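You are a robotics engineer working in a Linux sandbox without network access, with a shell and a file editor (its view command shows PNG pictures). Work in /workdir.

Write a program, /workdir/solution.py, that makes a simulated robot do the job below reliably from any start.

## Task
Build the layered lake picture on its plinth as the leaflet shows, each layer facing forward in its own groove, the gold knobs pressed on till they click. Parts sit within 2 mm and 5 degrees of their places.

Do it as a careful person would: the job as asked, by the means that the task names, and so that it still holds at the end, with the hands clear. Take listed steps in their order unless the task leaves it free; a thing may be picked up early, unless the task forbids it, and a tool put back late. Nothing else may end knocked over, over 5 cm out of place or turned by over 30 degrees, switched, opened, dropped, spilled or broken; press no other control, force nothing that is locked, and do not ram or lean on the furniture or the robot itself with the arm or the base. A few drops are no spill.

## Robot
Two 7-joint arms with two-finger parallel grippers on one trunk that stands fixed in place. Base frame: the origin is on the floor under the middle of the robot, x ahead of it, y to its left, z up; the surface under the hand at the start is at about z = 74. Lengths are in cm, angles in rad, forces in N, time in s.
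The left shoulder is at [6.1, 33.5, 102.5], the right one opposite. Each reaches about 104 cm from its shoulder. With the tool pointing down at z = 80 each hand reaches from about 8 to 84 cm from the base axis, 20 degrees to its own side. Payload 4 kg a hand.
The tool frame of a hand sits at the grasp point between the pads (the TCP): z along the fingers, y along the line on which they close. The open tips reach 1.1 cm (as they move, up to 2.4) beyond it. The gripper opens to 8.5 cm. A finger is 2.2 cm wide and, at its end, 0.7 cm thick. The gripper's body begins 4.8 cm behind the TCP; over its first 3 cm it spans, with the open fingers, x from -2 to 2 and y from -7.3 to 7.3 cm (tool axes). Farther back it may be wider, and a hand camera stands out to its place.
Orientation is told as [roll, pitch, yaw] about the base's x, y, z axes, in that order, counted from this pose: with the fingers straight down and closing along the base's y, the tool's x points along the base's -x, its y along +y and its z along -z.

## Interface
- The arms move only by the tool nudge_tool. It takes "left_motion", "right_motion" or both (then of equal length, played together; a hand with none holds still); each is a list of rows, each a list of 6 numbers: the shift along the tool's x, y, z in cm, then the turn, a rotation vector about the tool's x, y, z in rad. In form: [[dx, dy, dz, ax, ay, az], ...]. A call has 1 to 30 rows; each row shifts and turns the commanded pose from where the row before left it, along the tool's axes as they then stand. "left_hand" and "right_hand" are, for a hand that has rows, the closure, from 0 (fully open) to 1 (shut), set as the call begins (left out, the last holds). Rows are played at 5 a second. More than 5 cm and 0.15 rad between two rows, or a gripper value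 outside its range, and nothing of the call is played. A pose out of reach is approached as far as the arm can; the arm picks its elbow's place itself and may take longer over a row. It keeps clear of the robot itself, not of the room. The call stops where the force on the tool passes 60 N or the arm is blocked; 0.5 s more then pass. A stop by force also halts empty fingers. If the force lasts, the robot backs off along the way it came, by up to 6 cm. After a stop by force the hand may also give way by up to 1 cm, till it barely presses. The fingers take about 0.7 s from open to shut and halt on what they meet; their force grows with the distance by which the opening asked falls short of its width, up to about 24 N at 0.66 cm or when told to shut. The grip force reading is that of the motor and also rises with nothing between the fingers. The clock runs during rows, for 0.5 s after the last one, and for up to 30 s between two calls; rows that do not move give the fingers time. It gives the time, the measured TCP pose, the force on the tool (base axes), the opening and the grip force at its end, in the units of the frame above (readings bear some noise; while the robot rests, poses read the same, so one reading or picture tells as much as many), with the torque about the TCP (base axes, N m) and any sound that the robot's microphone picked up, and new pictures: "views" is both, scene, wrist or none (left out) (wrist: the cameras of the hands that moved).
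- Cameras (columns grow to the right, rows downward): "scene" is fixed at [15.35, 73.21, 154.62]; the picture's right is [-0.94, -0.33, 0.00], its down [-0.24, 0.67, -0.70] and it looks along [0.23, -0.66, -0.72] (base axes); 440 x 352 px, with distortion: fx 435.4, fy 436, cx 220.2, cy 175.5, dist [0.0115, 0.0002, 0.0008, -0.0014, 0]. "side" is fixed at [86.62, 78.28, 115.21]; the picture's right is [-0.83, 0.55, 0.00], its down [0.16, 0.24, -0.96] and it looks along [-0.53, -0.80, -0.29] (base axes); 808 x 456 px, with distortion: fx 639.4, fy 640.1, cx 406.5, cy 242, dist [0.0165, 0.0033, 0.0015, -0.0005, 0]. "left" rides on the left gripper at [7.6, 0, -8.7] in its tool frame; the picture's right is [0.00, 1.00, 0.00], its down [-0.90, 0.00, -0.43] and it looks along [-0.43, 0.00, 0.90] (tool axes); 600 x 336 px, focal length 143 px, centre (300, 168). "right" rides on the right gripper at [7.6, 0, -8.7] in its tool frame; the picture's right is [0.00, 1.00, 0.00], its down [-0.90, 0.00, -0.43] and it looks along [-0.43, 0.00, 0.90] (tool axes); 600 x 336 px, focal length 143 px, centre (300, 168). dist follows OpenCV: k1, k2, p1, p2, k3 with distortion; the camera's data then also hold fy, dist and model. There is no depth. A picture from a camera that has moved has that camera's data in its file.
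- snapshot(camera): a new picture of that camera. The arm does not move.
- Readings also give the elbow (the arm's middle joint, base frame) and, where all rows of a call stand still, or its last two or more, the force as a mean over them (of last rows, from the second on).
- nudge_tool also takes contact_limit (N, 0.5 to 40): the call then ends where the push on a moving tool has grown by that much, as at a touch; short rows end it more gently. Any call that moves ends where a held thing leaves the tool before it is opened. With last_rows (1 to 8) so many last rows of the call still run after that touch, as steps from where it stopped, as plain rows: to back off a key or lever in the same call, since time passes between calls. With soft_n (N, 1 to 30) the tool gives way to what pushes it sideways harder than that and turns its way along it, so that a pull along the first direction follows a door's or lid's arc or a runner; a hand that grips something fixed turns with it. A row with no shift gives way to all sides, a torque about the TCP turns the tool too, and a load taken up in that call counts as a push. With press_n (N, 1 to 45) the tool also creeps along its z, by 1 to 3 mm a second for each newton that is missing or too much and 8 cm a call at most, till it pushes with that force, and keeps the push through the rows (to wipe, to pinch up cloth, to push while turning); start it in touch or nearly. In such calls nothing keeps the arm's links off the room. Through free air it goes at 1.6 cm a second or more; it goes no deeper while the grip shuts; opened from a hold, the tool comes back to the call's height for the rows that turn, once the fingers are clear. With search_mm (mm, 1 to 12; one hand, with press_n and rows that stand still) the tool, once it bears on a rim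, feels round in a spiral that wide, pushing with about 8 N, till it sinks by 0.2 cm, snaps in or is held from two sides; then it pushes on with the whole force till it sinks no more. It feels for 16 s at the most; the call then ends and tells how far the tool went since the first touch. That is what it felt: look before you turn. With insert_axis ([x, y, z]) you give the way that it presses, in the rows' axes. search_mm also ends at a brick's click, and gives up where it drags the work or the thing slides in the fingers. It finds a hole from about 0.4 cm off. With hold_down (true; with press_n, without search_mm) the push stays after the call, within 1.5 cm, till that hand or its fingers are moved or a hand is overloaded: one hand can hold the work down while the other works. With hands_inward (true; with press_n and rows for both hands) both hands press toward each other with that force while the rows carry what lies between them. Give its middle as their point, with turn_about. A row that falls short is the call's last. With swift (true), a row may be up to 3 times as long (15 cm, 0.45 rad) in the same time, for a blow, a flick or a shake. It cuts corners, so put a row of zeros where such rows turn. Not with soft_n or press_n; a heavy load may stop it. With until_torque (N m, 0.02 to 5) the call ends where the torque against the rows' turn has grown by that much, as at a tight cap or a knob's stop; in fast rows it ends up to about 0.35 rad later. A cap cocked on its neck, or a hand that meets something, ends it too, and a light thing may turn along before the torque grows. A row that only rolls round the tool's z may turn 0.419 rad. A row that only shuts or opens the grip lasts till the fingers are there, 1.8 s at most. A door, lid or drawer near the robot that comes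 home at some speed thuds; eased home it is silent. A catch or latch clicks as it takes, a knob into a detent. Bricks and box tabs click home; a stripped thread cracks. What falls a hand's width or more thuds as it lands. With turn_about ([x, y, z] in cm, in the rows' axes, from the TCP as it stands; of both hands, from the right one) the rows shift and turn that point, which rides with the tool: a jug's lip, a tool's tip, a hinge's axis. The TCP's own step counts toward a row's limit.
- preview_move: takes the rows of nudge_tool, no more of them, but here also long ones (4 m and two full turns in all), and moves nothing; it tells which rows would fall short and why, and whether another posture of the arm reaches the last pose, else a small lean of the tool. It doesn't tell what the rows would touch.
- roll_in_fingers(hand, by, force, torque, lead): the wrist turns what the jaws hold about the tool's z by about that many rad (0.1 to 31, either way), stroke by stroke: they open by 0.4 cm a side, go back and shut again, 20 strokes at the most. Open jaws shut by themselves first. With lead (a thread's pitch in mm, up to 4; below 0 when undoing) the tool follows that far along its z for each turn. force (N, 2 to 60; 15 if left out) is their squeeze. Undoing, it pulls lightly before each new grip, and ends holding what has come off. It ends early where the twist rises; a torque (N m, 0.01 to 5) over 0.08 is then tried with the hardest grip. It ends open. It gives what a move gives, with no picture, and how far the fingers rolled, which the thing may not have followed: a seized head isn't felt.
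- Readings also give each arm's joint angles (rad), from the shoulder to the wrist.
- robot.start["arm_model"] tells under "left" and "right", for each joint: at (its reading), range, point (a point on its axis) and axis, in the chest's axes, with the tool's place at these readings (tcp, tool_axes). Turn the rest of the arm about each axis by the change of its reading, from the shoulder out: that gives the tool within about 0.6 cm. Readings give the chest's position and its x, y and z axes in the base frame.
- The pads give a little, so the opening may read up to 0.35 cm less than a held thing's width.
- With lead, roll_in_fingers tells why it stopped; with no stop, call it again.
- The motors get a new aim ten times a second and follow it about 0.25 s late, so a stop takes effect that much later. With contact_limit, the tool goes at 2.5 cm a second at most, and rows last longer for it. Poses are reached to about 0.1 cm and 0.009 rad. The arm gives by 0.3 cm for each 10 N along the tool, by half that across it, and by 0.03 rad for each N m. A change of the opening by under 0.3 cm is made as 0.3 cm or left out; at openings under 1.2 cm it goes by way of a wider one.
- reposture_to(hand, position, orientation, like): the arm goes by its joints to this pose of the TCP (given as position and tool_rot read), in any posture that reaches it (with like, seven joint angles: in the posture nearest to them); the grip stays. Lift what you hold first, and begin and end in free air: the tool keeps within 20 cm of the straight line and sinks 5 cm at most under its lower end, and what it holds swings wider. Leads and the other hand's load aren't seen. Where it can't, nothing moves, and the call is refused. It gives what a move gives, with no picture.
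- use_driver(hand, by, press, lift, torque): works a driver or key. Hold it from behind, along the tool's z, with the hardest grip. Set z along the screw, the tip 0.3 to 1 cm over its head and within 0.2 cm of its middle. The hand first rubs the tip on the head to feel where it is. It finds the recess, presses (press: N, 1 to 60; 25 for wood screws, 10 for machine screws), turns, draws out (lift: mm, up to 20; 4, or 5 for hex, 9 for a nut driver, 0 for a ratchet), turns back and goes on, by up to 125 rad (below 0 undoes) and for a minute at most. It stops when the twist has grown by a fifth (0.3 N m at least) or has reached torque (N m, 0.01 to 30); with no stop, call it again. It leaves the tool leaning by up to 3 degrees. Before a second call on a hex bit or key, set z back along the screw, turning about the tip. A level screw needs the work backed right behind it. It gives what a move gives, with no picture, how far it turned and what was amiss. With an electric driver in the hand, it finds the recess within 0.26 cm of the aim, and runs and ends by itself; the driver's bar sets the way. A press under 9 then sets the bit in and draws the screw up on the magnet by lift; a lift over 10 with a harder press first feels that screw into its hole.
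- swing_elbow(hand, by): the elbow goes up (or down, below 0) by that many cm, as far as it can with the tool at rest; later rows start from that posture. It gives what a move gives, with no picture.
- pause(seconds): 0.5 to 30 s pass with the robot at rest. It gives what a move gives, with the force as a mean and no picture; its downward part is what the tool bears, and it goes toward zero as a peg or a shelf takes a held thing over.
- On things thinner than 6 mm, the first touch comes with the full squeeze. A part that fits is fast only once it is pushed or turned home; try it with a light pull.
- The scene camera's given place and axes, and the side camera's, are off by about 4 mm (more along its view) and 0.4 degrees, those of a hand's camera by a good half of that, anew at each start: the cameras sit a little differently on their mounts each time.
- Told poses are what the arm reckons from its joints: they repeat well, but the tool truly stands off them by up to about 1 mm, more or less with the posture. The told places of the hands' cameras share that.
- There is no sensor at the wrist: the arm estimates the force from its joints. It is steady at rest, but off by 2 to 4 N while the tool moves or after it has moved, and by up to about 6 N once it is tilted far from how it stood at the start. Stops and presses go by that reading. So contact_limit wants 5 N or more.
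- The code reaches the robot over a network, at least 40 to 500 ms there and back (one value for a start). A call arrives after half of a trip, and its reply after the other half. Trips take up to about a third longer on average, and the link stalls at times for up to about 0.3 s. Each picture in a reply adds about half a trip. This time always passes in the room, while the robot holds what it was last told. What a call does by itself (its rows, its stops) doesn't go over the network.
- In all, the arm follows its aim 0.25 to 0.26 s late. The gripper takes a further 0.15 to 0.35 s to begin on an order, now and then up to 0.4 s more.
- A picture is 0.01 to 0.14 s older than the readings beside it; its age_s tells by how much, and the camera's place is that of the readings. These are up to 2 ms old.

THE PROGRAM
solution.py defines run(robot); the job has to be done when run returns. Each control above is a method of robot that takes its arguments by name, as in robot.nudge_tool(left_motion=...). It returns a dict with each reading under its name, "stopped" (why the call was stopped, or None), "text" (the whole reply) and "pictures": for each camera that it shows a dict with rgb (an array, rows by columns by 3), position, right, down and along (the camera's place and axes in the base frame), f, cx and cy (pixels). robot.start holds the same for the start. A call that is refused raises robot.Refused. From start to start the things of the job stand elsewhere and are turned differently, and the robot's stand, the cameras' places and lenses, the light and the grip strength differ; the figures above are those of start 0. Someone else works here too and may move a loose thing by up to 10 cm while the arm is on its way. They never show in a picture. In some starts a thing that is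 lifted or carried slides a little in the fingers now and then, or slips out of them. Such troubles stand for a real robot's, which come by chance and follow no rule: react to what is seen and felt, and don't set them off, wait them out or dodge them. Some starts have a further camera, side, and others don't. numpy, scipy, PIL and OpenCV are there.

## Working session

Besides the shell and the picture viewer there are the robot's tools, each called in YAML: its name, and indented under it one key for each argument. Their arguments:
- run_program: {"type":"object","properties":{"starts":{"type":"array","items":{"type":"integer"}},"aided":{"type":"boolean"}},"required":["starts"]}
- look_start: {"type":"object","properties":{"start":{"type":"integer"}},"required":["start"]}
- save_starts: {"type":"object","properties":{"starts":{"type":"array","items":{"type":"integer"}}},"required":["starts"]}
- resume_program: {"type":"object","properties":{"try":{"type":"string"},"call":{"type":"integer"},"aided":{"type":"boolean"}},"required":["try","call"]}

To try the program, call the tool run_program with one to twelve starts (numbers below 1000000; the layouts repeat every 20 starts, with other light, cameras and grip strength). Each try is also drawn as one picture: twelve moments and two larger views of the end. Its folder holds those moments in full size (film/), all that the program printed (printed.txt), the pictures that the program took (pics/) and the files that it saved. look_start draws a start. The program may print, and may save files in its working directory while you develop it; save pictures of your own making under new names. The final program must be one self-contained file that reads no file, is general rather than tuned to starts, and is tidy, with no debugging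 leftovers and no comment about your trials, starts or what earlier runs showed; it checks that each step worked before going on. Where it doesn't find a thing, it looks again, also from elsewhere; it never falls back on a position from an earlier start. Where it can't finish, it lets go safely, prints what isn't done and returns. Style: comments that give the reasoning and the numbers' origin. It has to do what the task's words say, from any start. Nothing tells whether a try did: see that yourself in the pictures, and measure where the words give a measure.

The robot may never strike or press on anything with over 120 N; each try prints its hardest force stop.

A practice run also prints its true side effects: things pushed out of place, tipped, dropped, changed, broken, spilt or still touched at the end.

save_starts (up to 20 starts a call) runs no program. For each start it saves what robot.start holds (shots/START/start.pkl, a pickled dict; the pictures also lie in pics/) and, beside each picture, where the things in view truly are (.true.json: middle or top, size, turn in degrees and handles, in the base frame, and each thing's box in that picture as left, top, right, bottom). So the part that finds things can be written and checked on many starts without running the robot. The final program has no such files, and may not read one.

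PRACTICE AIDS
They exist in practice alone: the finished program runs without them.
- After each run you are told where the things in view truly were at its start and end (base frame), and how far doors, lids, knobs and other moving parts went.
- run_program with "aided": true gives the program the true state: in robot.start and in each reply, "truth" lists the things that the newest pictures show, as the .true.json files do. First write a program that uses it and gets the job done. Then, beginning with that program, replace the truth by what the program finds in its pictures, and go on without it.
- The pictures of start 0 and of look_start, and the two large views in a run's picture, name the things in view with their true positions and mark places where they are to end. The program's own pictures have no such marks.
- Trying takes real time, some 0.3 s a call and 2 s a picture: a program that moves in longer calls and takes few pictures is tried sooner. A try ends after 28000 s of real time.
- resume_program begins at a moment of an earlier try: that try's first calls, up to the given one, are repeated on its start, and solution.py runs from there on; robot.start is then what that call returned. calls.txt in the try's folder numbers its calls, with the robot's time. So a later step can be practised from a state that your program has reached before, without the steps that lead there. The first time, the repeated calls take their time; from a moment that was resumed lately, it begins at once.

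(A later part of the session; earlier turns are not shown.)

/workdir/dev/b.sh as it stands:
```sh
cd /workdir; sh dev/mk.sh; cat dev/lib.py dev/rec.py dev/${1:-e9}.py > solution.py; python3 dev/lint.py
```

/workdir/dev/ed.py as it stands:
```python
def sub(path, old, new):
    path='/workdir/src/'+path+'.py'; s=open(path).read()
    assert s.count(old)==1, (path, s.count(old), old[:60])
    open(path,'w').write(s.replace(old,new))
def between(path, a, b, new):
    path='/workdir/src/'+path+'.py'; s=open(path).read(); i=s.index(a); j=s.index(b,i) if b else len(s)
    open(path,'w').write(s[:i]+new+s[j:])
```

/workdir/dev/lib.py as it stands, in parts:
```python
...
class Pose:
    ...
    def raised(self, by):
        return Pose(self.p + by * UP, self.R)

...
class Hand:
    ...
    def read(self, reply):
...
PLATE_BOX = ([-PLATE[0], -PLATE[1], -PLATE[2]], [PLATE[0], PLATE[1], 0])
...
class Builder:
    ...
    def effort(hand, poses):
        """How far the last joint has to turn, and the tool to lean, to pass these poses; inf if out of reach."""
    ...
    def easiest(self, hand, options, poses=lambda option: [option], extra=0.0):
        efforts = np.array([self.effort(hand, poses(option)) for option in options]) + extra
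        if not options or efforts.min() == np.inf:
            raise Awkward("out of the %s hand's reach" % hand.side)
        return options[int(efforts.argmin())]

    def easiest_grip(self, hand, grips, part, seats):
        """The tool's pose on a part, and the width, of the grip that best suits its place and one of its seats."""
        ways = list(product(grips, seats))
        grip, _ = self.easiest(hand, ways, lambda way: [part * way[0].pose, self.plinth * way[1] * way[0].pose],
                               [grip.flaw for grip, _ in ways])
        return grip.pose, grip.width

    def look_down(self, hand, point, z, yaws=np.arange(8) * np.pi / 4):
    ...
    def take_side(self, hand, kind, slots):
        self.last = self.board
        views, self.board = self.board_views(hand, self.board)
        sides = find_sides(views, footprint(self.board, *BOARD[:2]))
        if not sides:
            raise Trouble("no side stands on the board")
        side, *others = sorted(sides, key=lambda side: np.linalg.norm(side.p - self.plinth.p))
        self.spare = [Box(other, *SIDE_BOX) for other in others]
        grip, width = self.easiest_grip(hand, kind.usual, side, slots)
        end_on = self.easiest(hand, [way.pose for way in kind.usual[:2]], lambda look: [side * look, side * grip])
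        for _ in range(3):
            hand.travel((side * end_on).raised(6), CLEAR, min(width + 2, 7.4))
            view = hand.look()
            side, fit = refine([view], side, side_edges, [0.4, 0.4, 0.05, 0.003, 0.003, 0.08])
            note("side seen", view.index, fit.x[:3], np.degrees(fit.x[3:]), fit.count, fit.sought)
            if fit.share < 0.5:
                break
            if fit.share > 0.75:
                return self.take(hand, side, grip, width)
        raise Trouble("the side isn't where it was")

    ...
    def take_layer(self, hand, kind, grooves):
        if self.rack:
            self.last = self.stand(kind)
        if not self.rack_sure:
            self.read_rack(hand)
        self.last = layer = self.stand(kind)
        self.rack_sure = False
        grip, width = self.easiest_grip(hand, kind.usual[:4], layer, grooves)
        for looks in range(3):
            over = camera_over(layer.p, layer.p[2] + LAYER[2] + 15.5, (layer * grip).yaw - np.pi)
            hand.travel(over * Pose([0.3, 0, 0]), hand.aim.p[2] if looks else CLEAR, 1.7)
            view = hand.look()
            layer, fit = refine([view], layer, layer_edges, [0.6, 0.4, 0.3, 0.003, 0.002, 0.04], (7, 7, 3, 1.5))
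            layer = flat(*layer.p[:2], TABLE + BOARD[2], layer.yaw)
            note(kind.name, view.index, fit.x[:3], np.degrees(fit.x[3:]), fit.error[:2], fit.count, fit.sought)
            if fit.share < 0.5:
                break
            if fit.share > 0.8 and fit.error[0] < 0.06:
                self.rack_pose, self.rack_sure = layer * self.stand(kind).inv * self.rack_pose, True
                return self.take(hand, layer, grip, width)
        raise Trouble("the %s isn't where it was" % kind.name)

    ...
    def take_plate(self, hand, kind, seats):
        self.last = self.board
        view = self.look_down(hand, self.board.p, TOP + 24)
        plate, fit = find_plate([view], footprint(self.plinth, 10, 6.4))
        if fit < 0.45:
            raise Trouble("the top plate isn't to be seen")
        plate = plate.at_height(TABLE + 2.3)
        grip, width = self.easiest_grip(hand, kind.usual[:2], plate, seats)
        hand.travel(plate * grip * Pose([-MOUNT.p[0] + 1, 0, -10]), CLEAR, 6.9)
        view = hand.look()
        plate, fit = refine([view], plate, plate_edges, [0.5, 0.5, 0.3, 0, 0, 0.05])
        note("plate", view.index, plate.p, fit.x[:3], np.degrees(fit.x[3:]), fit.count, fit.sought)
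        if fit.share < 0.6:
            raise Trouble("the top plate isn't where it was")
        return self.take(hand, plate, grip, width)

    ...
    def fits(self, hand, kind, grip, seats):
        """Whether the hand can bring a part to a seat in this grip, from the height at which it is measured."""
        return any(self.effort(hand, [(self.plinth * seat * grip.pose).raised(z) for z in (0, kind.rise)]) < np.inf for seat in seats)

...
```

```bash
cd /workdir && cat src/n_rescue.py src/g_fallen.py
```

```text
    # ---- big parts that have fallen

    def furniture(self):
        """What the gripper has to keep off at all times, the table aside."""
        x, y, z = PLINTH
        # The leaflet leans back by some 30 degrees from a foot that lies 16 cm or more beyond the boards' middle.
        leaflet = Pose([self.leaflet_x, self.plinth.p[1], TABLE], turn([0, 0.5, 0]))
        return [Box(leaflet, [0, -32, 0], [30, 32, 32]),
                Box(self.plinth, [-x, -y, -z], [x, y, 0]),
                *(Box(self.rack_pose * Pose([0, RACK_PITCH * k, 0]), *RAILS) for k in range(-3, 4)),
                *(Box(board, np.negative(BOARD), [*BOARD[:2], 0]) for board in (self.board, self.rack_board)),
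                Box(Pose([0, self.right.chain.wall, 0]), [0, -50, 0], [150, 0, 200]),
                *(Box(Pose(hand.chain.points[1]), [-9, -9, -40], [9, 9, 10]) for hand in (self.left, self.right))]

    def standing(self, kind, part):
        """The big parts but this one. A layer on which it lies has been pushed over as far as its slot allows."""
        boxes = [Box(self.plinth * pose, low, high) for pose, low, high in self.built] + self.spare
        boxes += [Box(self.plinth * pose, [-0.4, -0.4, 0], [0.4, 0.4, PANEL[2] + PIN]) for pose, *_ in self.built[:2]]
        if not self.rack and len(self.built) < 3:
            return boxes + [Box(self.rack_pose, [-8, -13, 0], [8, 13, LAYER[2]])]
        for stand in (self.stand(layer) for layer in self.rack if layer is not kind):
            rim = stand.inv(part(border(kind.box, 0, 0.5)))
            across = np.sign(rim[:, 1].mean())
            touched = Box(Pose(), *LAYER_BOX).distance(rim).min() < 0.2
            boxes.append(Box(stand * Pose(R=turn([0.1 * across * touched, 0, 0])), *LAYER_BOX))
        return boxes

    def seek(self, kind):
        """Find a big part that lies anyhow. Returns its pose, the pictures and their stains."""
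        leaflet, *wooden = self.furniture()[:9]
        # What may have the part's colour is left out, and so is the floor before the table's edge.
        alike = [leaflet, Box(Pose([self.board.p[0] - 21, 0, TABLE]), [-200, -200, -1], [0, 200, 0.5])]
        alike += [Box(self.plinth * pose, low, high) for pose, low, high in self.built[:2]]
        if not isinstance(kind, Layer):
            alike += self.standing(kind, self.last) + wooden * isinstance(kind, Plate)
        last = self.last(kind.middle)
        for place in [last] + sorted((self.board.p, self.plinth.p, self.rack_board.p), key=lambda p: np.linalg.norm(p - last)):
            for height, radius in ((22, 20), (17, 5)):
                hand, views = self.left if place[1] > 0 else self.right, []
                self.use(hand)
                for yaw, shift in ((0, -11), (0, 11), (np.pi / 2, 11), (np.pi / 2, -11)):
                    with suppress(Awkward):
                        views.append(self.look_down(hand, place + about_z(yaw) @ [0, shift, 0], TOP + height, [yaw, yaw + np.pi]))
                stains = [stain(view, kind, alike) for view in views]
                pose, cost = find_fallen(views, stains, kind, place, radius)
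                note("  sought", kind.name, len(views), pose(kind.middle), "tilt %.0f cost %.2f" % (tilt_of(pose), cost))
                place = pose(kind.middle)
                if cost > 0.3 or len(views) < 2:
                    break
            else:
                pose, fit = refine(views, kind.faced(pose, views, self.last), kind.edges, [0.3] * 3 + [0.06] * 3, (3, 2, 1.5))
                self.last = kind.on_table(pose)
                note("  found", views[-1].index, self.last(kind.middle), "tilt %.0f yaw %.0f" % (tilt_of(self.last), np.degrees(self.last.yaw)), fit.count, fit.sought)
                return self.last, views, stains
        raise Trouble("the %s isn't to be seen" % kind.name)

    def fits(self, hand, kind, grip, seats):
        """Whether the hand can bring a part to a seat in this grip, from the height at which it is measured."""
        return any(self.effort(hand, [(self.plinth * seat * grip.pose).raised(z) for z in (0, kind.rise)]) < np.inf for seat in seats)

    def handover(self, giver, kind, grip, seats):
        """How the other hand can take a part over: (a cost, the part's pose, that hand's grip).

        The hands meet high before the robot in a V, each coming from its own side.
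        """
        taker, options = self.other(giver), [(np.inf, None, None)]
        toward = np.sign(taker.chain.points[1][1]) * Y
        for other in kind.usual:
            a, b = grip.pose.R[:, 2], other.pose.R[:, 2]
            room = min(box.distance(other.pose(np.r_[BODY, other.fingers])).min() for box in hand_boxes(grip.pose, grip.width))
            if abs(a @ b) < 0.6 and room > 0.8 and self.fits(taker, kind, other, seats):
                R = np.c_[toward, -UP, np.cross(UP, toward)] @ np.array([unit(a - b), unit(a + b), unit(np.cross(a, b))])
                for yaw in (0, 0.4, -0.4):
                    part = Pose([46, 0, TOP + 22], about_z(yaw) @ R) * Pose(-kind.middle)
                    effort = self.effort(giver, [part * grip.pose]) + self.effort(taker, [part * other.pose * BACK, part * other.pose])
                    options.append((0.1 * effort + 3 * max(3 - room, 0) + 2 * abs(yaw) + other.flaw, part, other))
        return min(options, key=lambda option: option[0])

    def plan_rescue(self, kind, part, views, stains, boxes, seats):
        """The hand and the grip with which to pick a part up, and the handover if one is needed."""
        def hole(points):           # judged from the two pictures that show them most squarely
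            seen = [(abs(unit(part.inv(view.camera.p) - points[0])[1]), view.sample(view.pixels(part(points))[None], pixels).min())
                    for view, pixels in zip(views, stains)]
            return min([away for _, away in sorted(seen) if not np.isnan(away)][-2:], default=0) > 0.5

        ground, furniture, options = Ground(views, part(border(kind.box, 0.5))), self.furniture(), []
        for grip in kind.usual + kind.others(hole):
            tool = part * grip.pose
            if tool.R[2, 2] > -0.25 or not self_clear(tool):
                continue
            fingers, body = tool(grip.fingers - [0, 0, SLACK]), tool(BODY)
            if clearance(body, boxes) < 0.5 or clearance(fingers, furniture) <= 0:
                continue
            # The standing parts are light and give way, so the fingers may graze one if there is no better way.
            crowd = sum(np.maximum(margin - box.distance(points), 0).sum()
                        for box in boxes for points, margin in ((fingers, 0.35), (body, 1.2)))
            tried = sum(np.linalg.norm(miss.p - tool.p) < 1.5 and miss.R[:, 2] @ tool.R[:, 2] > 0.9 for miss in self.misses)
            options.append((grip.flaw + 10 * crowd + 0.3 * ground.occupied(fingers) + 15 * (1 + tool.R[2, 2]) + 30 * tried, grip))
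        best = (np.inf, None)
        for (cost, grip), hand in product(sorted(options, key=lambda option: option[0]), (self.left, self.right)):
            tool = part * grip.pose
            if cost < best[0] and hand.chain.ceiling(tool) > CLEAR:
                cost += 0.1 * self.effort(hand, [tool * BACK, tool])
                if grip in kind.usual and self.fits(hand, kind, grip, seats):
                    best = min(best, (cost, hand, grip, None), key=lambda way: way[0])
                elif cost < best[0]:
                    more, *handover = self.handover(hand, kind, grip, seats)
                    best = min(best, (cost + more, hand, grip, handover), key=lambda way: way[0])
        if best[1] is None:
            raise Trouble("the %s can't be gripped as it lies" % kind.name)
        note("  plan cost %.1f" % best[0], best[1].side, best[2].pose.p, best[2].pose.R[:, 2], best[2].width, "tilt %.0f" % (180 - tilt_of(part * best[2].pose)), best[3] and kind.usual.index(best[3][1]))
        return best[1:]

    def take_up(self, hand, kind, part, grip, boxes):
        """Measure a big part from nearby, and grip it along the tool's axis. Returns its pose in the tool's frame."""
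        views, hull = [], np.r_[BODY, grip.fingers]
        for y in (5, -5, 0):
            way = [part * grip.pose * BACK * Pose([0, share * y, 0]) for share in (1, 0.6, 0.3)]
            if not y or (self.effort(hand, way) < np.inf and all(clearance(pose(hull), boxes) > 1 for pose in way)):
                hand.travel(way[0], 0 if views else CLEAR + 8, grip.opening)
                views.append(hand.look())
        part, fit = refine(views, part, kind.edges, [0.3] * 3 + [0.04] * 3, (8, 4, 2, 1.5), lambda view: boxes)
        note("  near", len(views), views[-1].index, fit.x[:3], np.degrees(fit.x[3:]), fit.error[:3], fit.count, fit.sought)
        if fit.share < 0.4:
            raise Trouble("the %s isn't where it was" % kind.name)
        hand.move(part * grip.pose * Pose([0, 0, -5]))
        return self.close_on(hand, part, grip.pose, grip.width, SLACK + 0.2)

    def rescue(self, kind, seats):
        """Pick a big part up from wherever it lies. Returns the hand that has it in a usual grip, and how."""
        part, views, stains = self.seek(kind)
        boxes = self.furniture() + self.standing(kind, part)
        hand, grip, handover = self.plan_rescue(kind, part, views, stains, boxes, seats)
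        taker = self.other(hand)
        if handover and taker not in self.calibrated:
            self.use(taker)
        self.use(hand)
        self.misses.append(part * grip.pose)
        held = self.take_up(hand, kind, part, grip, boxes)
        hand.safe = CLEAR + 12
        hand.move((hand.aim.raised(3), 0.6))
        if not handover:
            return hand, held
        hand.travel(handover[0] * held.inv, hand.safe)
        self.parked.discard(taker)
        held = self.take_up(taker, kind, *handover, hand_boxes(hand.aim, grip.width))
        # Should the part not go in, it is set down before the plinth.
        self.last = Pose(self.plinth.p * [1, 1, 0] + [-15, 0, TABLE - 1], self.plinth.R @ seats[0].R)
        taker.origin = self.last * held.inv, taker.origin[1]
        taker.safe, self.active = hand.safe, taker
        hand.let_go(grip.opening, 0)
        hand.move((hand.aim * BACK, 2))
        self.park(hand)
        return taker, held


# ---------------------------------------------------------------- fallen parts

X, Y = np.eye(3)[:2]
BACK = Pose([0, 0, -8])         # from a grip to the place from which the hand looks at it
SLACK = 0.5                     # by so much the ground may stop the fingertips short of a grip


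def border(box, margin, spacing=2.0):
    """Points round a flat box's two long axes, halfway through it and this far outside it."""
    low, high = np.array(box, float)
    thin = np.argmin(high - low)
    middle, half = (low + high) / 2, np.diag((high - low) / 2 + margin)
    a, b = np.delete(half, thin, 0)
    corners = middle + np.array([a + b, a - b, -a - b, b - a])
    return np.concatenate([np.linspace(p, q, int(np.linalg.norm(q - p) / spacing) + 1, endpoint=False)
                           for p, q in zip(corners, np.roll(corners, -1, 0))])


class Grip:
    """The tool's pose in a part's frame, the width between the pads, and a cost for what speaks against it."""

    def __init__(self, pose, width, flaw=0.0):
        self.pose, self.width, self.flaw = pose, width, flaw
        self.opening = 1.1 + 1.1 * width

    @property
    def fingers(self):
        """Points through the whole length of the fingers, in the tool's frame."""
        pads = finger_points(self.width, self.opening)
        return np.r_[pads, pads - [0, 0, 1.8]]


def grips_at(point, inward, closing, width, depth, slants):
    """Grips over an edge: the pads' leading corner passes the point by depth."""
    return [Grip(Pose(point + (depth - 1.1 * abs(np.sin(slant))) * inward, np.c_[np.cross(y, inward), y, inward] @ turn([0, slant, 0]))
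                 * Pose([0, 0, -finger_reach(width)]), width, 15 + 4 * abs(slant))
            for y in (closing, -closing) for slant in slants]


class Big:
    """A big part. inner points lie on it and outer ones beside it, as it is seen from any side.

    usual holds the grips in which it can be fitted. others(clear) gives those that only serve to hand
    it over; clear(points) tells whether the pictures show a hole at these points.
    """
    name, box, inner, outer, usual = "", None, None, None, []
    rise = 6.0                  # how high over its seat it is held for a look

    @property
    def middle(self):
        return np.mean(self.box, 0)

    @property
    def corners(self):
        return np.array(list(product(*zip(*self.box))))

    def flipped(self, pose, axis):
        return pose * Pose(self.middle, turn(np.pi * axis)) * Pose(-self.middle)

    def on_table(self, pose):
        """The pose, raised if it was measured to reach into the table."""
        return pose.raised(max(TABLE - pose(self.corners)[:, 2].min(), 0))

    def edges(self, view, pose):
        """The outline of its box: the long edges between a face in sight and one out of sight."""
        eye, ends, edges = pose.inv(view.camera.p), np.array(self.box), []
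        for k in np.flatnonzero(ends[1] - ends[0] > 2):
            i, j = (k + 1) % 3, (k + 2) % 3
            for a, b in np.ndindex(2, 2):
                out = (2 * a - 1) * np.eye(3)[i], (2 * b - 1) * np.eye(3)[j]
                if ((eye - ends[a]) @ out[0] > 0) != ((eye - ends[b]) @ out[1] > 0):
                    line = ends + np.outer([0.3, -0.3], np.eye(3)[k])
                    line[:, i], line[:, j] = ends[a, i], ends[b, j]
                    edges.append(segment(*line, out[0] + out[1], any_change, 0.15, 0.4))
        return edges


class Side(Big):
    name, box = "side", SIDE_BOX
    inner, outer = np.r_[border(box, -0.4), border(box, -1.8)], border(box, 0.7, 1.3)
    # The pads take the panel's back and the ribs, or, where the wrist can't turn so, its narrow ends.
    usual = [Grip(hand_down([RIB / 2, 0, PANEL[2] - 3.0 + finger_reach(width)], yaw), width, 15 * (width > 2))
             for yaw, width in ((np.pi / 2, 1.4), (-np.pi / 2, 1.4), (0, 6.0), (np.pi, 6.0))]

    @staticmethod
    def mask(colours):
        """The teal panel, or pale ribs with dark grooves between them."""
        grooves = ndimage.grey_closing(colours.light, 5) - colours.light > 0.3
        ribbed = ndimage.binary_opening(ndimage.binary_closing(grooves, np.ones((5, 5))), np.ones((7, 7)))
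        return ndimage.binary_dilation(ribbed) | colours.teal

    def faced(self, pose, views, _):
        """Of the four ways round, the one with teal on its back and the tenon's wood at its foot."""
        def share(view, points, mask):
            return view.sample(view.pixels(points), np.float32(mask)).mean() * view.shows(points).all()

        def merit(way):
            back = way([[-PANEL[0], y, z] for y in (-2, -1, 0, 1, 2) for z in (2, 4, 6, 8)])
            tenon = way([[0, y, -0.8] for y in (-1.5, -1.1, 1.1, 1.5)])
            return sum(unit(back.mean(0) - view.camera.p) @ way.R[:, 0] * (2 * share(view, back, view.colours.teal) - 1)
                       * view.shows(back).all() + share(view, tenon, view.colours.dyed(-70, -25, 0.15)) for view in views)

        return max([pose] + [self.flipped(pose, axis) for axis in np.eye(3)], key=merit)

    def others(self, _):
        grips = []
        for z in (1.5, 3.5, 5.5):
            for sign in (-1, 1):
                middle = np.array([RIB / 2, 0, z])
                grips += grips_at(middle + 0.7 * sign * X, -sign * X, Y, 6.0, 1.3, (0, -0.5, 0.5))
                grips += grips_at(middle + PANEL[1] * sign * Y, -sign * Y, X, 1.4, 2.5, (0, -0.5, 0.5))
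        return grips


class Layer(Big):
    box, rise = LAYER_BOX, PANEL[2] + 3.5
    # The top bar sits deep in the pads. A lean serves where the rack is too near for the elbow,
    # and a shift toward the camera's side where something is in the way.
    usual = [Grip(hand_down([-shift * np.cos(yaw), 0, LAYER[2] - depth], yaw, lean) * Pose([0, 0, -finger_reach(0)]), 2 * LAYER[1], 4 * shift)
             for lean, depth, shift in ((0, 2.8, 0), (0.45, 2.1, 0), (0, 2.8, 3.0)) for yaw in (0, np.pi)]

    def __init__(self, name, colour, hues, band):
        """colour is its tint against the table's; up to the height band it is solid."""
        self.name, self.colour, self.hues, self.band = name, colour, hues, band
        self.inner = np.r_[border(self.box, -0.4), [[x, 0, band - 0.5] for x in range(-4, 5, 2)]]
        self.outer = np.array([*border(self.box, 0.4), *([x, 0, 8] for x in range(-4, 5, 2) if band < 8)])

    def unlike(self, seen):
        """How far a tint is from its own; lightness counts less, as it depends on the shade."""
        return np.linalg.norm((seen - self.colour) * [1, 1, 0.3])

    def mask(self, colours):
        if self.hues:
            return colours.dyed(*self.hues, 0.27)
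        # Grey, and darker than what lies either side of it; a shadow is wider.
        return (colours.strength < 0.2) & (colours.light < np.minimum(ndimage.grey_closing(colours.light, 35) - 0.35, -0.3))

    def faced(self, pose, _, last):
        """A layer falls on its lower edge and topples over that, so its length keeps its way."""
        even = not 1.5 < self.band < 8          # the outline doesn't tell top from bottom
        if even and pose.R[:, 2] @ (UP + 0.05 * (pose(self.middle) - last.p) * [1, 1, 0]) < 0:
            pose = self.flipped(pose, X)
        return pose if pose.R[:, 0] @ last.R[:, 0] > 0 else self.flipped(pose, UP)

    def others(self, clear):
        """By its faces at any edge, or, with one finger through the cut-out, by a bar's two edges."""
        w, t, h = LAYER
        bar = 1.15 if self.band < 1.5 else 0.97
        rims = [(np.array([s * w, 0, z]), -s * X) for s in (-1, 1) for z in np.linspace(1.6, 8.5, 13)]
        rims += [(np.array([x, 0, h / 2 + s * h / 2]), -s * UP) for s in (-1, 1) for x in np.linspace(-5.4, 5.4, 9)]
        grips = []
        for point, inward in rims:
            grips += grips_at(point, inward, Y, 2 * t, 2.1, (0, -0.35, 0.35, -0.7, 0.7, -1.0, 1.0))
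            finger = [point + (bar + a) * inward + b * np.cross(inward, Y) for a in (0.5, 1.1) for b in (-1, -0.3, 0.3, 1)]
            if self.band < 8 and clear(np.array(finger)):
                for sign in (-1, 1):
                    grips += grips_at(point + bar / 2 * inward + sign * t * Y, -sign * Y, inward, bar, 2 * t + 0.3, (0, -0.45, 0.45))
        return grips


# The leaflet's order, from the back to the front.
LAYERS = [Layer("sky layer", (0.48, -0.67, -0.4), (-90, -53), 9.6),
          Layer("mountain layer", (0.2, 0.3, -0.8), (45, 90), 4.8),
          Layer("pines layer", (0.02, -0.03, -1.2), None, 3.9),
          Layer("lake layer", (-0.42, 0.43, -0.7), (120, 153), 3.4),
          Layer("boat layer", (0.85, -0.08, -0.95), (-25, 5), 2.0),
          Layer("reeds layer", (-0.15, -0.55, -0.4), (-140, -100), 1.7),
          Layer("window mount", (-0.27, 0.04, -1.15), (153, 195), 1.1)]


class Plate(Big):
    name, box = "top plate", PLATE_BOX
    inner = np.r_[border(box, -0.35), [[s * 6.0, y, -0.35] for s in (-1, 1) for y in (-1.5, 0, 1.5)]]
    outer = np.r_[border(box, 0.6), [[x, y, -0.35] for x in range(-4, 5, 2) for y in (-1, 1)]]
    # The pads take the long edges, and end 0.6 cm under the plate or on what it lies on.
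    usual = [Grip(hand_down([0, 0, finger_reach(2 * PLATE[1]) - PLATE[2] - under], yaw), 2 * PLATE[1], 1 - under)
             for under in (0.6, 0.1) for yaw in (0, np.pi)]

    @staticmethod
    def mask(colours):
        return colours.wood

    def faced(self, pose, *_):
        return pose if pose.R[2, 2] > 0 else self.flipped(pose, X)

    @staticmethod
    def others(_):
        """By its faces, at an end or at a long bar."""
        (x, y, t), slants = PLATE, (0, -0.5, 0.5, -0.9, 0.9)
        rims = [(np.array([s * x, 0, -t / 2]), -s * X) for s in (-1, 1)]
        rims += [(np.array([k * 6.6, s * y, -t / 2]), -s * Y) for s in (-1, 1) for k in (-1, 1)]
        return [grip for point, inward in rims for grip in grips_at(point, inward, UP, t, 2.2, slants)]


def stain(view, kind, boxes):
    """How many pixels each pixel is from the part's colour, below 0 within it; nan where these boxes are seen."""
    pixels = np.indices(view.rgb.shape[:2])[::-1].reshape(2, -1).T
    known = view.shows(view.on_level(pixels, TABLE), boxes, 0.3) & (view.rays(pixels)[:, 2] < -0.2)
    known = known.reshape(view.rgb.shape[:2])
    mask = ndimage.binary_opening(kind.mask(view.colours) & known, np.ones((2, 2)))
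    blobs, _ = ndimage.label(mask)
    mask &= np.bincount(blobs.ravel())[blobs] > 40
    return np.float32(np.where(known, ndimage.distance_transform_edt(~mask) - ndimage.distance_transform_edt(mask), np.nan))


def find_fallen(views, stains, kind, centre, radius):
    """The pose of a big part that lies anyhow, and its cost: 0 is a perfect fit, 0.35 as good as none.

    Many poses are tried, each with one axis level; the best breed, in ever finer steps.
    """
    points, count = np.float32(np.r_[kind.inner, kind.outer] - kind.middle), len(kind.inner)

    def costs(p, R, far):
        world = points @ np.float32(R).transpose(0, 2, 1) + np.float32(p)[:, None]
        total = np.maximum(TABLE - 0.7 - world[..., 2].min(1), 0)
        for view, pixels in zip(views, stains):
            away = view.sample(view.pixels(world), pixels) * np.linalg.norm(p - view.camera.p, axis=1)[:, None] / view.f
            cost = np.c_[np.clip((away[:, :count] + 0.2) / far, 0, 1), np.clip(0.3 - 1.5 * away[:, count:], 0, 0.6)]
            total = total + np.nan_to_num(cost, nan=0.35).mean(1) / len(views)
        return total

    rng, n, brood = np.random.default_rng(0), 30000, 15
    rolled = np.array([np.roll(np.eye(3), k, 0) for k in range(3)])
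    R = Rotation.from_euler("ZX", rng.uniform(-np.pi, np.pi, (n, 2))).as_matrix() @ rolled[rng.integers(3, size=n)]
    p = np.c_[centre[:2] + rng.uniform(-radius, radius, (n, 2)),
              TABLE + rng.exponential(2.0, n) - (R[:, 2] @ points[:count].T).min(1)]
    for size in 2.5 * 0.8 ** np.arange(16):
        cost = costs(p, R, max(1.5 * size, 0.6))
        best = np.repeat(np.argsort(cost)[:250], brood)
        step = size * rng.normal(size=(len(best), 6)) * rng.random((len(best), 1))
        step[::brood] = 0
        p, R = p[best] + step[:, :3], R[best] @ Rotation.from_rotvec(step[:, 3:] / 5).as_matrix()
        R[1::brood] *= [1, -1, -1]          # one of each brood is turned end over end
    return Pose(p[0], R[0]) * Pose(-kind.middle), cost.min()
```

```bash
cd /workdir && cat src/o_small.py
```

```text
    # ---- knobs and roses

    def obstacles(self):
        """What the gripper has to keep off once the frame is built; the frame comes first."""
        return [Box(self.plinth * Pose([0, SLOT[1], 0]), [-PLATE[0], -PANEL[1], 0], [PLATE[0], PANEL[1], PANEL[2] + PLATE[2]]),
                *self.furniture(), *(Box(self.plinth * seat, [-1, -1, 0], [1, 1, height]) for seat, height in self.crowns)]

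    def close_looks(self, hand, point, taken):
        """Pictures of a point from three sides and from 15 cm up; from sides other than those already taken."""
        boxes, hull = self.obstacles(), np.r_[BODY, finger_points(6, 7)]
        options, extra = [], []
        for z in (15, 20, 24):
            for yaw in np.arange(12) * np.pi / 6:
                poses = [camera_over(point + about_z(yaw) @ [x, y, 0], point[2] + z, yaw) for x, y in ((2, -8), (-7, 0), (2, 8))]
                poses = [pose for pose in poses if clearance(pose(hull), boxes) > 1.2 and self.effort(hand, [pose]) < np.inf
                         and not any(box.hides(pose(MOUNT.p), point[None], 1.3)[0] for box in boxes[:1])]
                ways = [pose for a, b in zip(poses, poses[1:]) for pose in hand.line(b, 2, a)]
                if len(poses) > 1 and all(clearance(pose(hull), boxes) > 0.8 for pose in ways):
                    options.append(poses)
                    extra.append(z + 6 * (3 - len(poses)) + sum(8 * np.cos(yaw - view.tool.yaw) ** 2 for view in taken[:1]))
            if sum(len(poses) == 3 for poses in options) > 4:
                break
        try:
            poses = self.easiest(hand, options, lambda poses: poses, np.array(extra))
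        except Trouble:
            return []
        self.approach(hand, poses[0], 7.0)
        views = [hand.look()]
        for pose in poses[1:]:
            hand.move(pose)
            views.append(hand.look())
        return views

    def approach(self, hand, goal, opening=None):
        """Go to a pose: low, if the way there is free, else over the frame."""
        low = max(min(hand.aim.p[2], goal.p[2] + 4), goal.p[2], TABLE + 8)
        way, hull = hand.route(goal, low, hand.aim, hand.q), np.r_[BODY, finger_points(2, 7), [[0, 0, 5]]]
        boxes = self.obstacles()
        free = way and all(clearance(pose(hull), boxes) > 1.5 for pose in way[0] if pose.p[2] >= low - 0.01)
        hand.travel(goal, low if free else hand.safe, opening)

    def inspect(self, hand, kind, point):
        """Look closely at a spot. Returns the pose of the part there and the ground round it, or None."""
        views = []
        for _ in range(3):
            views += self.close_looks(hand, point, views)
            outlines = [o for o in (Outline(view, point, kind, hand.table) for view in views) if 1.5 < o.area < 7]
            if len(outlines) < 2 or (kind is not PinkRose and (goldness(outlines) > 0) != (kind is Knob)):
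                note("  not", kind.name, point, len(outlines), len(outlines) > 1 and goldness(outlines))
                return None
            pose, cost, lead = pose_small(outlines, kind, point)
            note("  small", kind.name, views[-1].index, pose([0, 0, 1 if kind is Knob else 1.3]), pose.R[:, 2], "cost %.2f lead %.2f" % (cost, lead))
            point = pose([0, 0, kind.middle])
            if cost > 2.2:                # not the same in all pictures: it may have been moved meanwhile
                views = []
            elif lead > 0.3 or len(views) > 3:
                # What rests on a level top has that top's height, which is known better than it is seen.
                gap = LEVELS - lowest(pose, kind)
                gap = gap[np.abs(gap).argmin()]
                pose = pose.raised(gap * (-0.2 < gap < 0.45))
                return pose, Ground([outline.view for outline in outlines] + [self.overview], pose(kind.solid * [1.25, 1.25, 1]))
        return None

    def locate(self, hand, kind):
        """Find a loose part of this kind, from one high place after another."""
        middle = (self.plinth.p[:2] + self.board.p[:2]) / 2
        places = [middle + [-4, 0], middle + [8, 0], self.plinth.p[:2] + [-8, 14], self.plinth.p[:2] + [8, 12],
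                  self.board.p[:2] + [-8, -14]]
        tried = []
        for place in [None] * (self.overview is not None) + places:
            if place is not None:
                self.overview = self.look_down(hand, place, TOP + 26, [0, np.pi])
            for point in small_spots(self.overview, kind, self.obstacles()[:1], middle):
                taken = tried + self.emptied * (place is None) + [(self.plinth * seat).p for seat, _ in self.crowns]
                if not 12 < point[0] < self.leaflet_x + 3 or any(np.linalg.norm((point - other)[:2]) < 2 for other in taken):
                    continue
                found = self.inspect(hand, kind, point)
                if found:
                    self.emptied.append(point)
                    return found
                tried.append(point)
            if place is not None:
                self.emptied = []
        raise Awkward("no loose %s is to be seen" % kind.name)

    def lookout(self, kind, tool):
        """Where the hand stops to look, on its way to this pose at a seat."""
        if kind is Knob:                # the camera right above the pin
            return (tool * Pose(-MOUNT.p * [1, 1, 0])).raised(3.5)
        return tool.shifted(self.plinth.R @ [0, -3.5, PEG + 2.2])       # the rose out of the hole's way

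    def plan_carry(self, hand, kind, part, ground, goals, doubt):
        """How to carry a round part to one of the goals: (pick, put, grip), or None.

        The tool leans against the part's axis; about that axis it is free to turn, at both ends.
        At most doubt points of the gripper may lie where the pictures leave open if there is room.
        """
        boxes, best = self.obstacles(), (np.inf, None)
        fingers, wide = finger_points(kind.width, kind.width + 1.2), finger_points(kind.width, kind.width + 2) * [1.4, 1, 1]
        spins = [flat(0, 0, 0, yaw) for yaw in np.radians(np.arange(0, 360, 20))]
        seat = self.plinth.inv(goals[0].p)
        seat = abs(seat[0]) < PLINTH[0] and abs(seat[1]) < PLINTH[1]

        def ends(places, grip, seat):
            found = []
            for place in (place * spin for place in places for spin in spins):
                tool = place * grip
                if tool.R[2, 2] > -np.cos(0.9) or abs(tool.R[2, 1]) > 0.35:
                    continue
                ceiling = min(map(hand.chain.ceiling, [tool, self.lookout(kind, tool)] if seat else [tool]))
                rise = ceiling - max(tool.p[2], TOP * seat)
                room = clearance(tool(BODY), boxes) if rise > 5 else 0
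                q = hand.chain.posture(tool.raised(2), margin=0.25) if room > 0.7 and self_clear(tool) else None
                if q is not None and (seat or ground.occupied(tool(BODY)) <= doubt / 8):
                    cost = 4 * max(abs(q[6]) - 2.2, 0) + 30 * bool(q[2]) + 30 * (1 + tool.R[2, 2]) + 20 * abs(tool.R[2, 1])
                    crowd = 0 if seat else ground.occupied(tool(wide))
                    cost += 60 * sum(np.linalg.norm(miss.p - tool.p) < 2 and abs(miss.R[:, 1] @ tool.R[:, 1]) > 0.9
                                     and miss.R[:, 2] @ tool.R[:, 2] > 0.95 for miss in self.misses)
                    found.append((cost + 6 * max(2 - room, 0) + 0.3 * max(10 - rise, 0) + 0.3 * crowd, q[6], place))
            return found

        def free(ends, grip, seat):
            return [end for end in ends for points in [(end[2] * grip)(fingers)]
                    if clearance(points, boxes) > 0.12 and (seat or ground.occupied(points) <= doubt)]

        tilts = np.radians([tilt_of(part), tilt_of(goals[0])])
        families = [(30 * (1 - np.cos(abs(lean) - tilts)).max(), round_grips(kind, lean))
                    for lean in np.radians(sorted(np.arange(-172.5, 181, 7.5), key=abs))
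                    if np.abs(abs(lean) - tilts).max() < 0.9]
        if kind is Knob and np.abs(np.cos(tilts)).max() < 0.1:
            families += [(0, end_grips(yaw)) for yaw in (0, np.pi)]
        for least, grips in families:
            if not grips or least + 8 * grips[0][0] > best[0]:
                continue
            picks = ends([part], grips[len(grips) // 3][1], False)
            puts = ends(goals, grips[len(grips) // 3][1], seat) if picks else []
            for flaw, grip in grips if puts else []:
                if 8 * flaw > best[0]:
                    break
                starts = free(picks, grip, False)
                pairs = [(a[0] + b[0] + 8 * flaw + 0.7 * abs(a[1] - b[1]) + 0.5 * abs(a[1] - hand.q[6] - hand.q[2]), (a[2], b[2], grip))
                         for b in (free(puts, grip, seat) if starts else []) for a in starts]
                best = min([best] + pairs, key=lambda option: option[0])
        return best[1]

    def take_small(self, hand, kind, part, grip):
        self.approach(hand, (part * grip).raised(3.5), kind.width + 1.2)
        shift = seen_shift(hand, hand.look(), kind, part)
        note("  before grip", shift)
        if shift is None or np.linalg.norm(shift) > 0.6:
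            raise Trouble("the %s isn't where it was" % kind.name)
        self.misses.append(part * grip)
        held = self.take(hand, part, grip, kind.width, frail=kind is not Knob)
        self.misses.pop()
        hand.safe = CLEAR + 2
        hand.move((hand.aim.raised(2), 0.7))
        return held

    def free_spot(self, hand, heir, point, shunned):
        """A place near the point with bare, level ground all round, that the hand reaches and that suits the heir."""
        colours = self.overview.colours
        bare = np.where(footprint(self.board, BOARD[0] + 1, BOARD[1] + 1),
                        *(plan(self.overview, ground, TABLE + 0.4) > 0.5 for ground in (colours.plain, colours.table)))
        on = footprint(self.board, BOARD[0] - 3, BOARD[1] - 3)
        off = ~footprint(self.board, BOARD[0] + 3, BOARD[1] + 3) & ~footprint(self.rack_board, BOARD[0] + 3, BOARD[1] + 3)
        room = ndimage.distance_transform_edt(ndimage.binary_closing(bare)) * CELL * (on | off)

        def distance(other):
            return np.linalg.norm(GRID - other[:2], axis=-1)

        for other in shunned:
            room[near(other, 6)] = 0
        cost = (0.2 * distance(point) + np.abs(distance(heir.chain.points[1]) - 40) + 8 * np.maximum(6 - room, 0)
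                + 3 * np.maximum(distance(hand.chain.points[1]) - 64, 0)
                + 2 * np.maximum(np.abs(distance(self.plinth.p) - 28) - 6, 0) + 2 * np.maximum(34 - GRID[..., 0], 0)
                + 2 * np.maximum(GRID[..., 0] + 12 - self.leaflet_x, 0) + 10 * ~on + 1000 * (room < 2.5))
        at = np.unravel_index(cost.argmin(), cost.shape)
        if room[at] < 2.5:
            raise Trouble("there is no free place on the table")
        return np.r_[GRID[at], TABLE + BOARD[2] * on[at]]

    @staticmethod
    def resting(kind, spot, tilt, heading):
        pose = along(tilted(tilt, heading))
        return pose.shifted(spot - [*pose([0, 0, kind.middle])[:2], lowest(pose, kind) - 0.05])

    def put_down(self, hand, kind, goal):
        """Set a held knob or rose down, the tool at this pose, and draw back."""
        hand.travel(goal.raised(2.2), hand.safe)
        hand.touch(goal.p[2])
        hand.let_go(kind.width + 0.9, 4)

    def plan_step(self, hand, kind, part, ground, goal, shunned):
        """The next carry, (pick, put, grip), and the hand that is to go on from there; None if it ends at the goal."""
        def carry(hand, part, goals):
            return self.plan_carry(hand, kind, part, ground, goals, doubt) if goals else None

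        def lying(part):                # only a standing knob can be held deep enough in the pads for its pin
            return kind is Knob and tilt_of(part) > 20

        def onward(hand, part):
            return carry(hand, part, [self.resting(kind, spots[hand], 0, 0) if lying(part) else goal])

        here, other = part([0, 0, kind.middle]), self.other(hand)
        shunned.append(here)
        spots = {heir: self.free_spot(hand, heir, here, shunned) for heir in (hand, other)}
        for doubt in (0, 8, 32):
            way = onward(hand, part)
            if way:
                return way, hand if lying(part) else None
            if all(np.linalg.norm(here - point) > 2 for point in self.passed_on) and onward(other, part):
                self.passed_on.append(here)
                raise Awkward("the %s is easier for the other hand" % kind.name)
            for heir, spot in spots.items():
                for tilt in kind.rests:
                    rests = {heading: self.resting(kind, spot, tilt, heading) for heading in range(0, 360 if tilt else 1, 45)}
                    way = carry(hand, part, list(rests.values())) and carry(hand, part, [
                        rest for heading, rest in rests.items() if onward(heir, self.resting(kind, spot, min(tilt, 90), heading))])
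                    if way:
                        return way, heir
        raise Awkward("the %s can't be gripped as it lies" % kind.name)

    def fetch_small(self, hand, kind, goal):
        """Pick up a part in a grip that will do at the goal; one that lies awkwardly is first turned over."""
        found, shunned = self.locate(hand, kind), []
        for _ in range(4):
            (pick, put, grip), heir = self.plan_step(hand, kind, *found, goal, shunned)
            note("  way", heir and heir.side, put.p, "lean %.0f pick %.0f put %.0f" % (180 - tilt_of(grip), 180 - tilt_of(pick * grip), 180 - tilt_of(put * grip)), grip.R[2, 0] < 0, grip.inv([0, 0, np.mean(kind.flank)]))
            held = self.take_small(hand, kind, pick, grip)
            if heir is None:
                return held, put
            self.put_down(hand, kind, put * held.inv)
            self.emptied = [point for point in self.emptied if np.linalg.norm(point - put.p) > 4]
            if heir is not hand:
                raise Awkward("the %s is easier for the other hand" % kind.name)
            found = self.inspect(hand, kind, put([0, 0, kind.middle]))
            if found is None:
                raise Trouble("the %s has rolled away" % kind.name)
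        raise Awkward("the %s can't be gripped as it lies" % kind.name)

    def place_knob(self, hand, seat):
        """Put a knob loosely over its pin. Returns the tool's pose there and the middle of the knob's top."""
        top = Pose([0, SLOT[1], PANEL[2] + PLATE[2]])
        held, put = self.fetch_small(hand, Knob, self.plinth * seat)
        grip = (self.plinth * seat).inv * put * held.inv
        # The frame has some play on the plinth, so the pin is found from the plate, seen from right above it.
        view = self.hover(hand, lambda plinth: self.lookout(Knob, plinth * seat * grip), held, [-1, -1, 0], [1, 1, 3.5])
        plate, fit = refine([view], self.plinth * top, fitted_plate_edges, [0.15, 0.15, 0.03, 0, 0, 0.01], (3, 1.5))
        note("  plate", view.index, fit.x[:3], np.degrees(fit.x[5]), fit.error[:2], fit.count, fit.sought)
        home = plate * top.inv * seat * grip
        depth = PIN - PLATE[2]
        # A touch off the pin's middle tells how far the knob has slid in the pads.
        aside = home.shifted(0.35 * home.R[:, 1])
        hand.move(aside.raised(3.5), aside.raised(depth + 2))
        rim = hand.touch(home.p[2] + depth - 0.25)
        note("  rim %.2f" % (rim - home.p[2] - depth))
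        # The hole has under 1 mm of play and the arm scatters by half that, so the nearest places get two goes.
        if not hand.feed(home, rim, max(rim - depth, home.p[2]) + 0.2, pattern(0.11, 0.25) + pattern(0.1, 0.42)):
            raise Trouble("the knob doesn't go on its pin")
        middle = np.r_[(hand.pose * held).p[:2], (self.plinth * seat).p[2] + Knob.height]
        hand.let_go(Knob.width + 0.8, 3.5)
        return home, middle

    def set_knob(self, hand, sign):
        seat = Pose([sign * SLOT[0], SLOT[1], PANEL[2] + PLATE[2]])
        tool, middle = self.place_knob(hand, seat)
        # The pads would slide along the knob before it clicks, so their tips press it home.
        for _ in range(2):
            high = hand.feel(tool, middle, 0.7)
            note("  top %.2f" % high)
            if high < -0.35:
                raise Trouble("the knob isn't on its pin")
            clicked = any(hand.press(force) for force in (16, 22, 30))
            note("  pressed", clicked, hand.pose.p - tool.p)
            hand.move(hand.aim.raised(4))
            if clicked:
                self.crowns.append((seat, Knob.height))
                return
        raise GiveUp("the knob doesn't click")

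    def set_rose(self, hand, kind, sign):
        seat = Pose([sign * ROSE_HOLE[0], ROSE_HOLE[1], -PEG])
        # The pads reach past the flower for a surer hold; the rose drops the last 0.55 cm by itself.
        held, put = self.fetch_small(hand, kind, (self.plinth * seat).raised(0.55))
        grip = (self.plinth * seat).inv * put.raised(-0.55) * held.inv
        view = self.hover(hand, lambda plinth: self.lookout(kind, plinth * seat * grip),
                          held, [-1.2, -1.2, -1], [1.2, 1.2, kind.height])
        plinth, fit = refine([view], self.plinth, plinth_edges, [0.15, 0.15, 0.03, 0, 0, 0.01], (3, 1.5), self.boxes)
        note("  front", view.index, fit.x[:3], np.degrees(fit.x[5]), fit.error[:2], fit.count, fit.sought)
        home = plinth * seat * grip
        # A touch beside the hole tells how far the rose has slid in the pads.
        aside = home.shifted(-sign * plinth.R[:, 0])
        hand.move(aside.raised(PEG + 2.2))
        rim = hand.touch(home.p[2] + PEG - 0.25)
        note("  rim %.2f" % (rim - home.p[2] - PEG))
        end = max(rim - PEG, home.p[2] + 0.55) + 0.05
        if not hand.feed(home, rim, end, [np.zeros(3)]):
            hand.press(9, 2, search_mm=4)
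            note("  search", hand.pose.p - home.p, "%.2f %.2f" % (rim - hand.pose.p[2], rim - end))
            if hand.pose.p[2] > rim - 0.6 * (rim - end) and not hand.feed(home, rim, end, pattern(0.11, 0.4)):
                raise Trouble("the %s doesn't go into its hole" % kind.name)
        hand.let_go(kind.width + 0.6, 3)
        high = hand.feel(home, (plinth * seat)([0, 0, kind.height]), 0.7)
        note("  rose top %.2f" % high)
        if high > 0.15:
            hand.press(8)
            note("  pressed", hand.pose.p - home.p)
        hand.move(hand.aim.raised(4))
        if high < -0.35:
            raise Trouble("the %s isn't in its hole" % kind.name)
        self.crowns.append((seat, kind.height))

    # ---- the whole job

    def recover(self, hand):
        """After a failed step: put back what the hand holds, and take the hand up."""
        if hand.origin and hand.width > 0.15:
            place, opening = hand.origin
            try:
                self.park(self.other(hand))
                hand.travel(place.raised(5), hand.safe)
            except Trouble:
                place = place.at_height(TABLE + 2.5)        # then wherever it is, but set down, not dropped
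            hand.touch(place.p[2])
            hand.let_go(opening, 4)
        hand.origin, hand.safe, self.overview = None, CLEAR, None
        # Where the other arm or a joint's stop is in the way, the hand rises nearer to its own side.
        inward = unit((hand.chain.points[1] + [36, 0, 0] - hand.aim.p) * [1, 1, 0])
        for shift in (0, 5, 10):
            with suppress(Awkward):
                pose = hand.aim.shifted(shift * inward)
                return hand.move(pose.at_height(max(pose.p[2], min(CLEAR, hand.chain.ceiling(pose)))))

    def attempt(self, step, hand, *arguments):
        """Do a step; where it fails, start it afresh. A knob or rose may then go to the other hand."""
        self.last, self.astray, self.active = None, False, hand
        for tries in range(9):
            try:
                note("==", step.__name__, [getattr(a, "name", a) for a in arguments], hand.side, hand.robot.n, "t%.0f" % hand.robot.t)
                if not self.astray:
                    self.use(hand)
                return step(hand, *arguments)
            except FAILURES as why:
                reason = why
                note("!!", step.__name__, why, hand.robot.n, traceback.format_exc()[-400:] * (not isinstance(why, Trouble)))
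                print("!!", step.__name__, why)
                # A big part that has fallen, or has failed twice from its place in the kit, is sought anew.
                if self.last and isinstance(why, Lost):
                    self.last = self.active.pose * self.active.held
                self.astray = bool(self.last and (self.astray or tries or isinstance(why, Lost)))
                with suppress(*FAILURES):
                    self.active.look()
                    self.recover(self.active)
                if step in (self.set_knob, self.set_rose) and isinstance(why, Awkward):
                    hand = self.other(hand)
        raise GiveUp(reason)

    def build(self):
        right, left = self.right, self.left
        steps = [("the look at the kit", self.survey, right),
                 ("the first side", self.set_side, right),
                 ("the second side", self.set_side, right),
                 *(("the " + layer.name, self.set_layer, left, layer) for layer in LAYERS),
                 ("the top plate", self.set_plate, right),
                 ("the left knob", self.set_knob, right, -1),
                 ("the right knob", self.set_knob, right, 1),
                 ("the green rose", self.set_rose, right, GreenRose, 1),
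                 ("the pink rose", self.set_rose, right, PinkRose, -1)]
        for number, (_, *step) in enumerate(steps):
            try:
                self.attempt(*step)
            except GiveUp as why:
                print("Stopped: %s. Not done: %s." % (why, ", ".join(name for name, *_ in steps[number:])))
                break
        else:
            print("The lake picture is built.")
        for hand in (self.left, self.right):
            with suppress(*FAILURES):
                self.park(hand)
```

```bash
cd /workdir && cp -r src bak/src_0920 && python3 - <<'E'
exec(open('/workdir/dev/ed.py').read())
sub('m_builder','''    def easiest_grip(self, hand, grips, part, seats):
        """The tool's pose on a part, and the width, of the grip that best suits its place and one of its seats."""
        ways = list(product(grips, seats))
        grip, _ = self.easiest(hand, ways, lambda way: [part * way[0].pose, self.plinth * way[1] * way[0].pose],
                               [grip.flaw for grip, _ in ways])
        return grip.pose, grip.width
''','''    def fits(self, hand, kind, grip, seats):
        """Whether the hand can bring a part to a seat in this grip, from the height at which it is measured."""
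        return any(self.effort(hand, [(self.plinth * seat * grip.pose).raised(z) for z in (0, kind.rise)]) < np.inf for seat in seats)

    def easiest_grip(self, hand, kind, part, seats):
        """The tool's pose on a part, and the width, of the grip that best suits its place and one of its seats."""
        ways = list(product(kind.usual[:kind.plain], seats))
        grip, _ = self.easiest(hand, ways, lambda way: [part * way[0].pose, self.plinth * way[1] * way[0].pose],
                               [grip.flaw + 50 * (not self.fits(hand, kind, grip, [seat])) for grip, seat in ways])
        return grip.pose, grip.width
''')
sub('n_rescue','''    def fits(self, hand, kind, grip, seats):
        """Whether the hand can bring a part to a seat in this grip, from the height at which it is measured."""
        return any(self.effort(hand, [(self.plinth * seat * grip.pose).raised(z) for z in (0, kind.rise)]) < np.inf for seat in seats)

''','')
sub('m_builder','self.easiest_grip(hand, kind.usual, side, slots)','self.easiest_grip(hand, kind, side, slots)')
sub('m_builder','self.easiest_grip(hand, kind.usual[:4], layer, grooves)','self.easiest_grip(hand, kind, layer, grooves)')
sub('m_builder','self.easiest_grip(hand, kind.usual[:2], plate, seats)','self.easiest_grip(hand, kind, plate, seats)')
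sub('g_fallen','''    rise = 6.0                  # how high over its seat it is held for a look
''','''    plain = 4                   # so many of the usual grips suit its place in the kit
    rise = 6.0                  # how high over its seat it is held for a look
''')
sub('g_fallen','''    name, box = "top plate", PLATE_BOX
''','''    name, box, plain = "top plate", PLATE_BOX, 2
''')
E
sh dev/b.sh e16; cat dev/which.txt; cat dev/n.sh; cat dev/rec.py
```

```text
never used: ['TRUTH', 'build', 'os', 'run', 'truth']
ARGS read 2542
unused in run {'calls'}
2
# n.sh run pattern [lines]: notes from the first match on
sed -n "/$2/,\$p" /workdir/runs/$1/notes.txt | grep -v "as much as was asked *$" | grep -v "^  miss" | cut -c1-${4:-190} | head -${3:-60}


# ---- development only: keep every picture with the truth beside it
import pickle, sys, os, traceback
np.set_printoptions(suppress=True, precision=2, linewidth=200)
LOG = []
TRUTH = {}
NOTES = open('notes.txt', 'w')
def note(*a):
    print(*a, file=NOTES, flush=True)
class Spy:
    def __init__(self, robot):
        self.r = robot; self.start = robot.start; self.Refused = robot.Refused; self.n = 0; self.t = 0
        self.keep(robot.start)
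    def keep(self, reply):
        self.truth = reply.get('truth') or getattr(self, 'truth', None)
        if 'time_s' in reply and 'left_position' in reply: self.arm = reply
        self.t = reply.get('time_s', self.t)
    def __getattr__(self, name):
        def call(**k):
            if name == 'swing_elbow': note('   before swing', np.array(self.arm[k['hand'] + '_joint angles']))
            reply = getattr(self.r, name)(**k); self.n += 1; self.keep(reply); self.last = reply
            if name != 'snapshot' and name != 'preview_move':
                s = 'left' if 'left_motion' in k or k.get('hand') == 'left' else 'right'
                opts = {a: b for a, b in k.items() if not a.endswith('_motion') and a not in ('position', 'like', 'orientation')}
                if name != 'nudge_tool' or reply['stopped'] or 'reach' in reply['text'] or 'heard' in reply['text'] or 'sound' in reply['text']:
                    extra = [l for l in reply['text'].split('\n') if not l.startswith(('left_', 'right_', 'chest', 'time_s'))]
                    note('   #%d t%.0f' % (self.n, self.t), name[:5], s[0], opts, np.array(reply[s + '_position']), 'F', np.array(reply[s + '_force']), 'w', reply[s + '_gripper_width'], ' | '.join(e.split('; the commanded')[0] for e in extra if 'joints allow' not in e)[:230], np.array(reply[s + '_joint angles']) if name != 'nudge_tool' else '')
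            return reply
        return call
_look = Hand.look
def look(self, *a, **k):
    aim = self.aim
    v = _look(self, *a, **k); r = self.robot.last
    f = sys._getframe(1); tag = f.f_code.co_name + '<' + f.f_back.f_code.co_name
    LOG.append(dict(tag=tag, n=self.robot.n, side=self.side, pic=r['pictures'][self.side], ap=aim.p, aR=aim.R, w=self.width, q=self.q,
                    fp=self.fix.p, fR=self.fix.R, truth=r.get('truth'), t=self.robot.t))
    v.index = len(LOG) - 1
    if 0.1 < self.width and self.origin and r.get('truth'):
        t = min((t for t in r['truth'] if 'board' not in t['name'] and 'plinth' not in t['name']), default=None,
                key=lambda t: np.linalg.norm(np.array(t['centre']) - v.tool([0, 0, {12.9: 4.4, 1.4: 4.1}.get(t['size'][0], 1.8)])))
        if t: note('  ~true in hand', v.index, t['name'], v.tool.inv(t['centre']), 'tilt', t['tilt'])
    return v
Hand.look = look
def save():
    pickle.dump(LOG, open('log.pkl', 'wb'))
```

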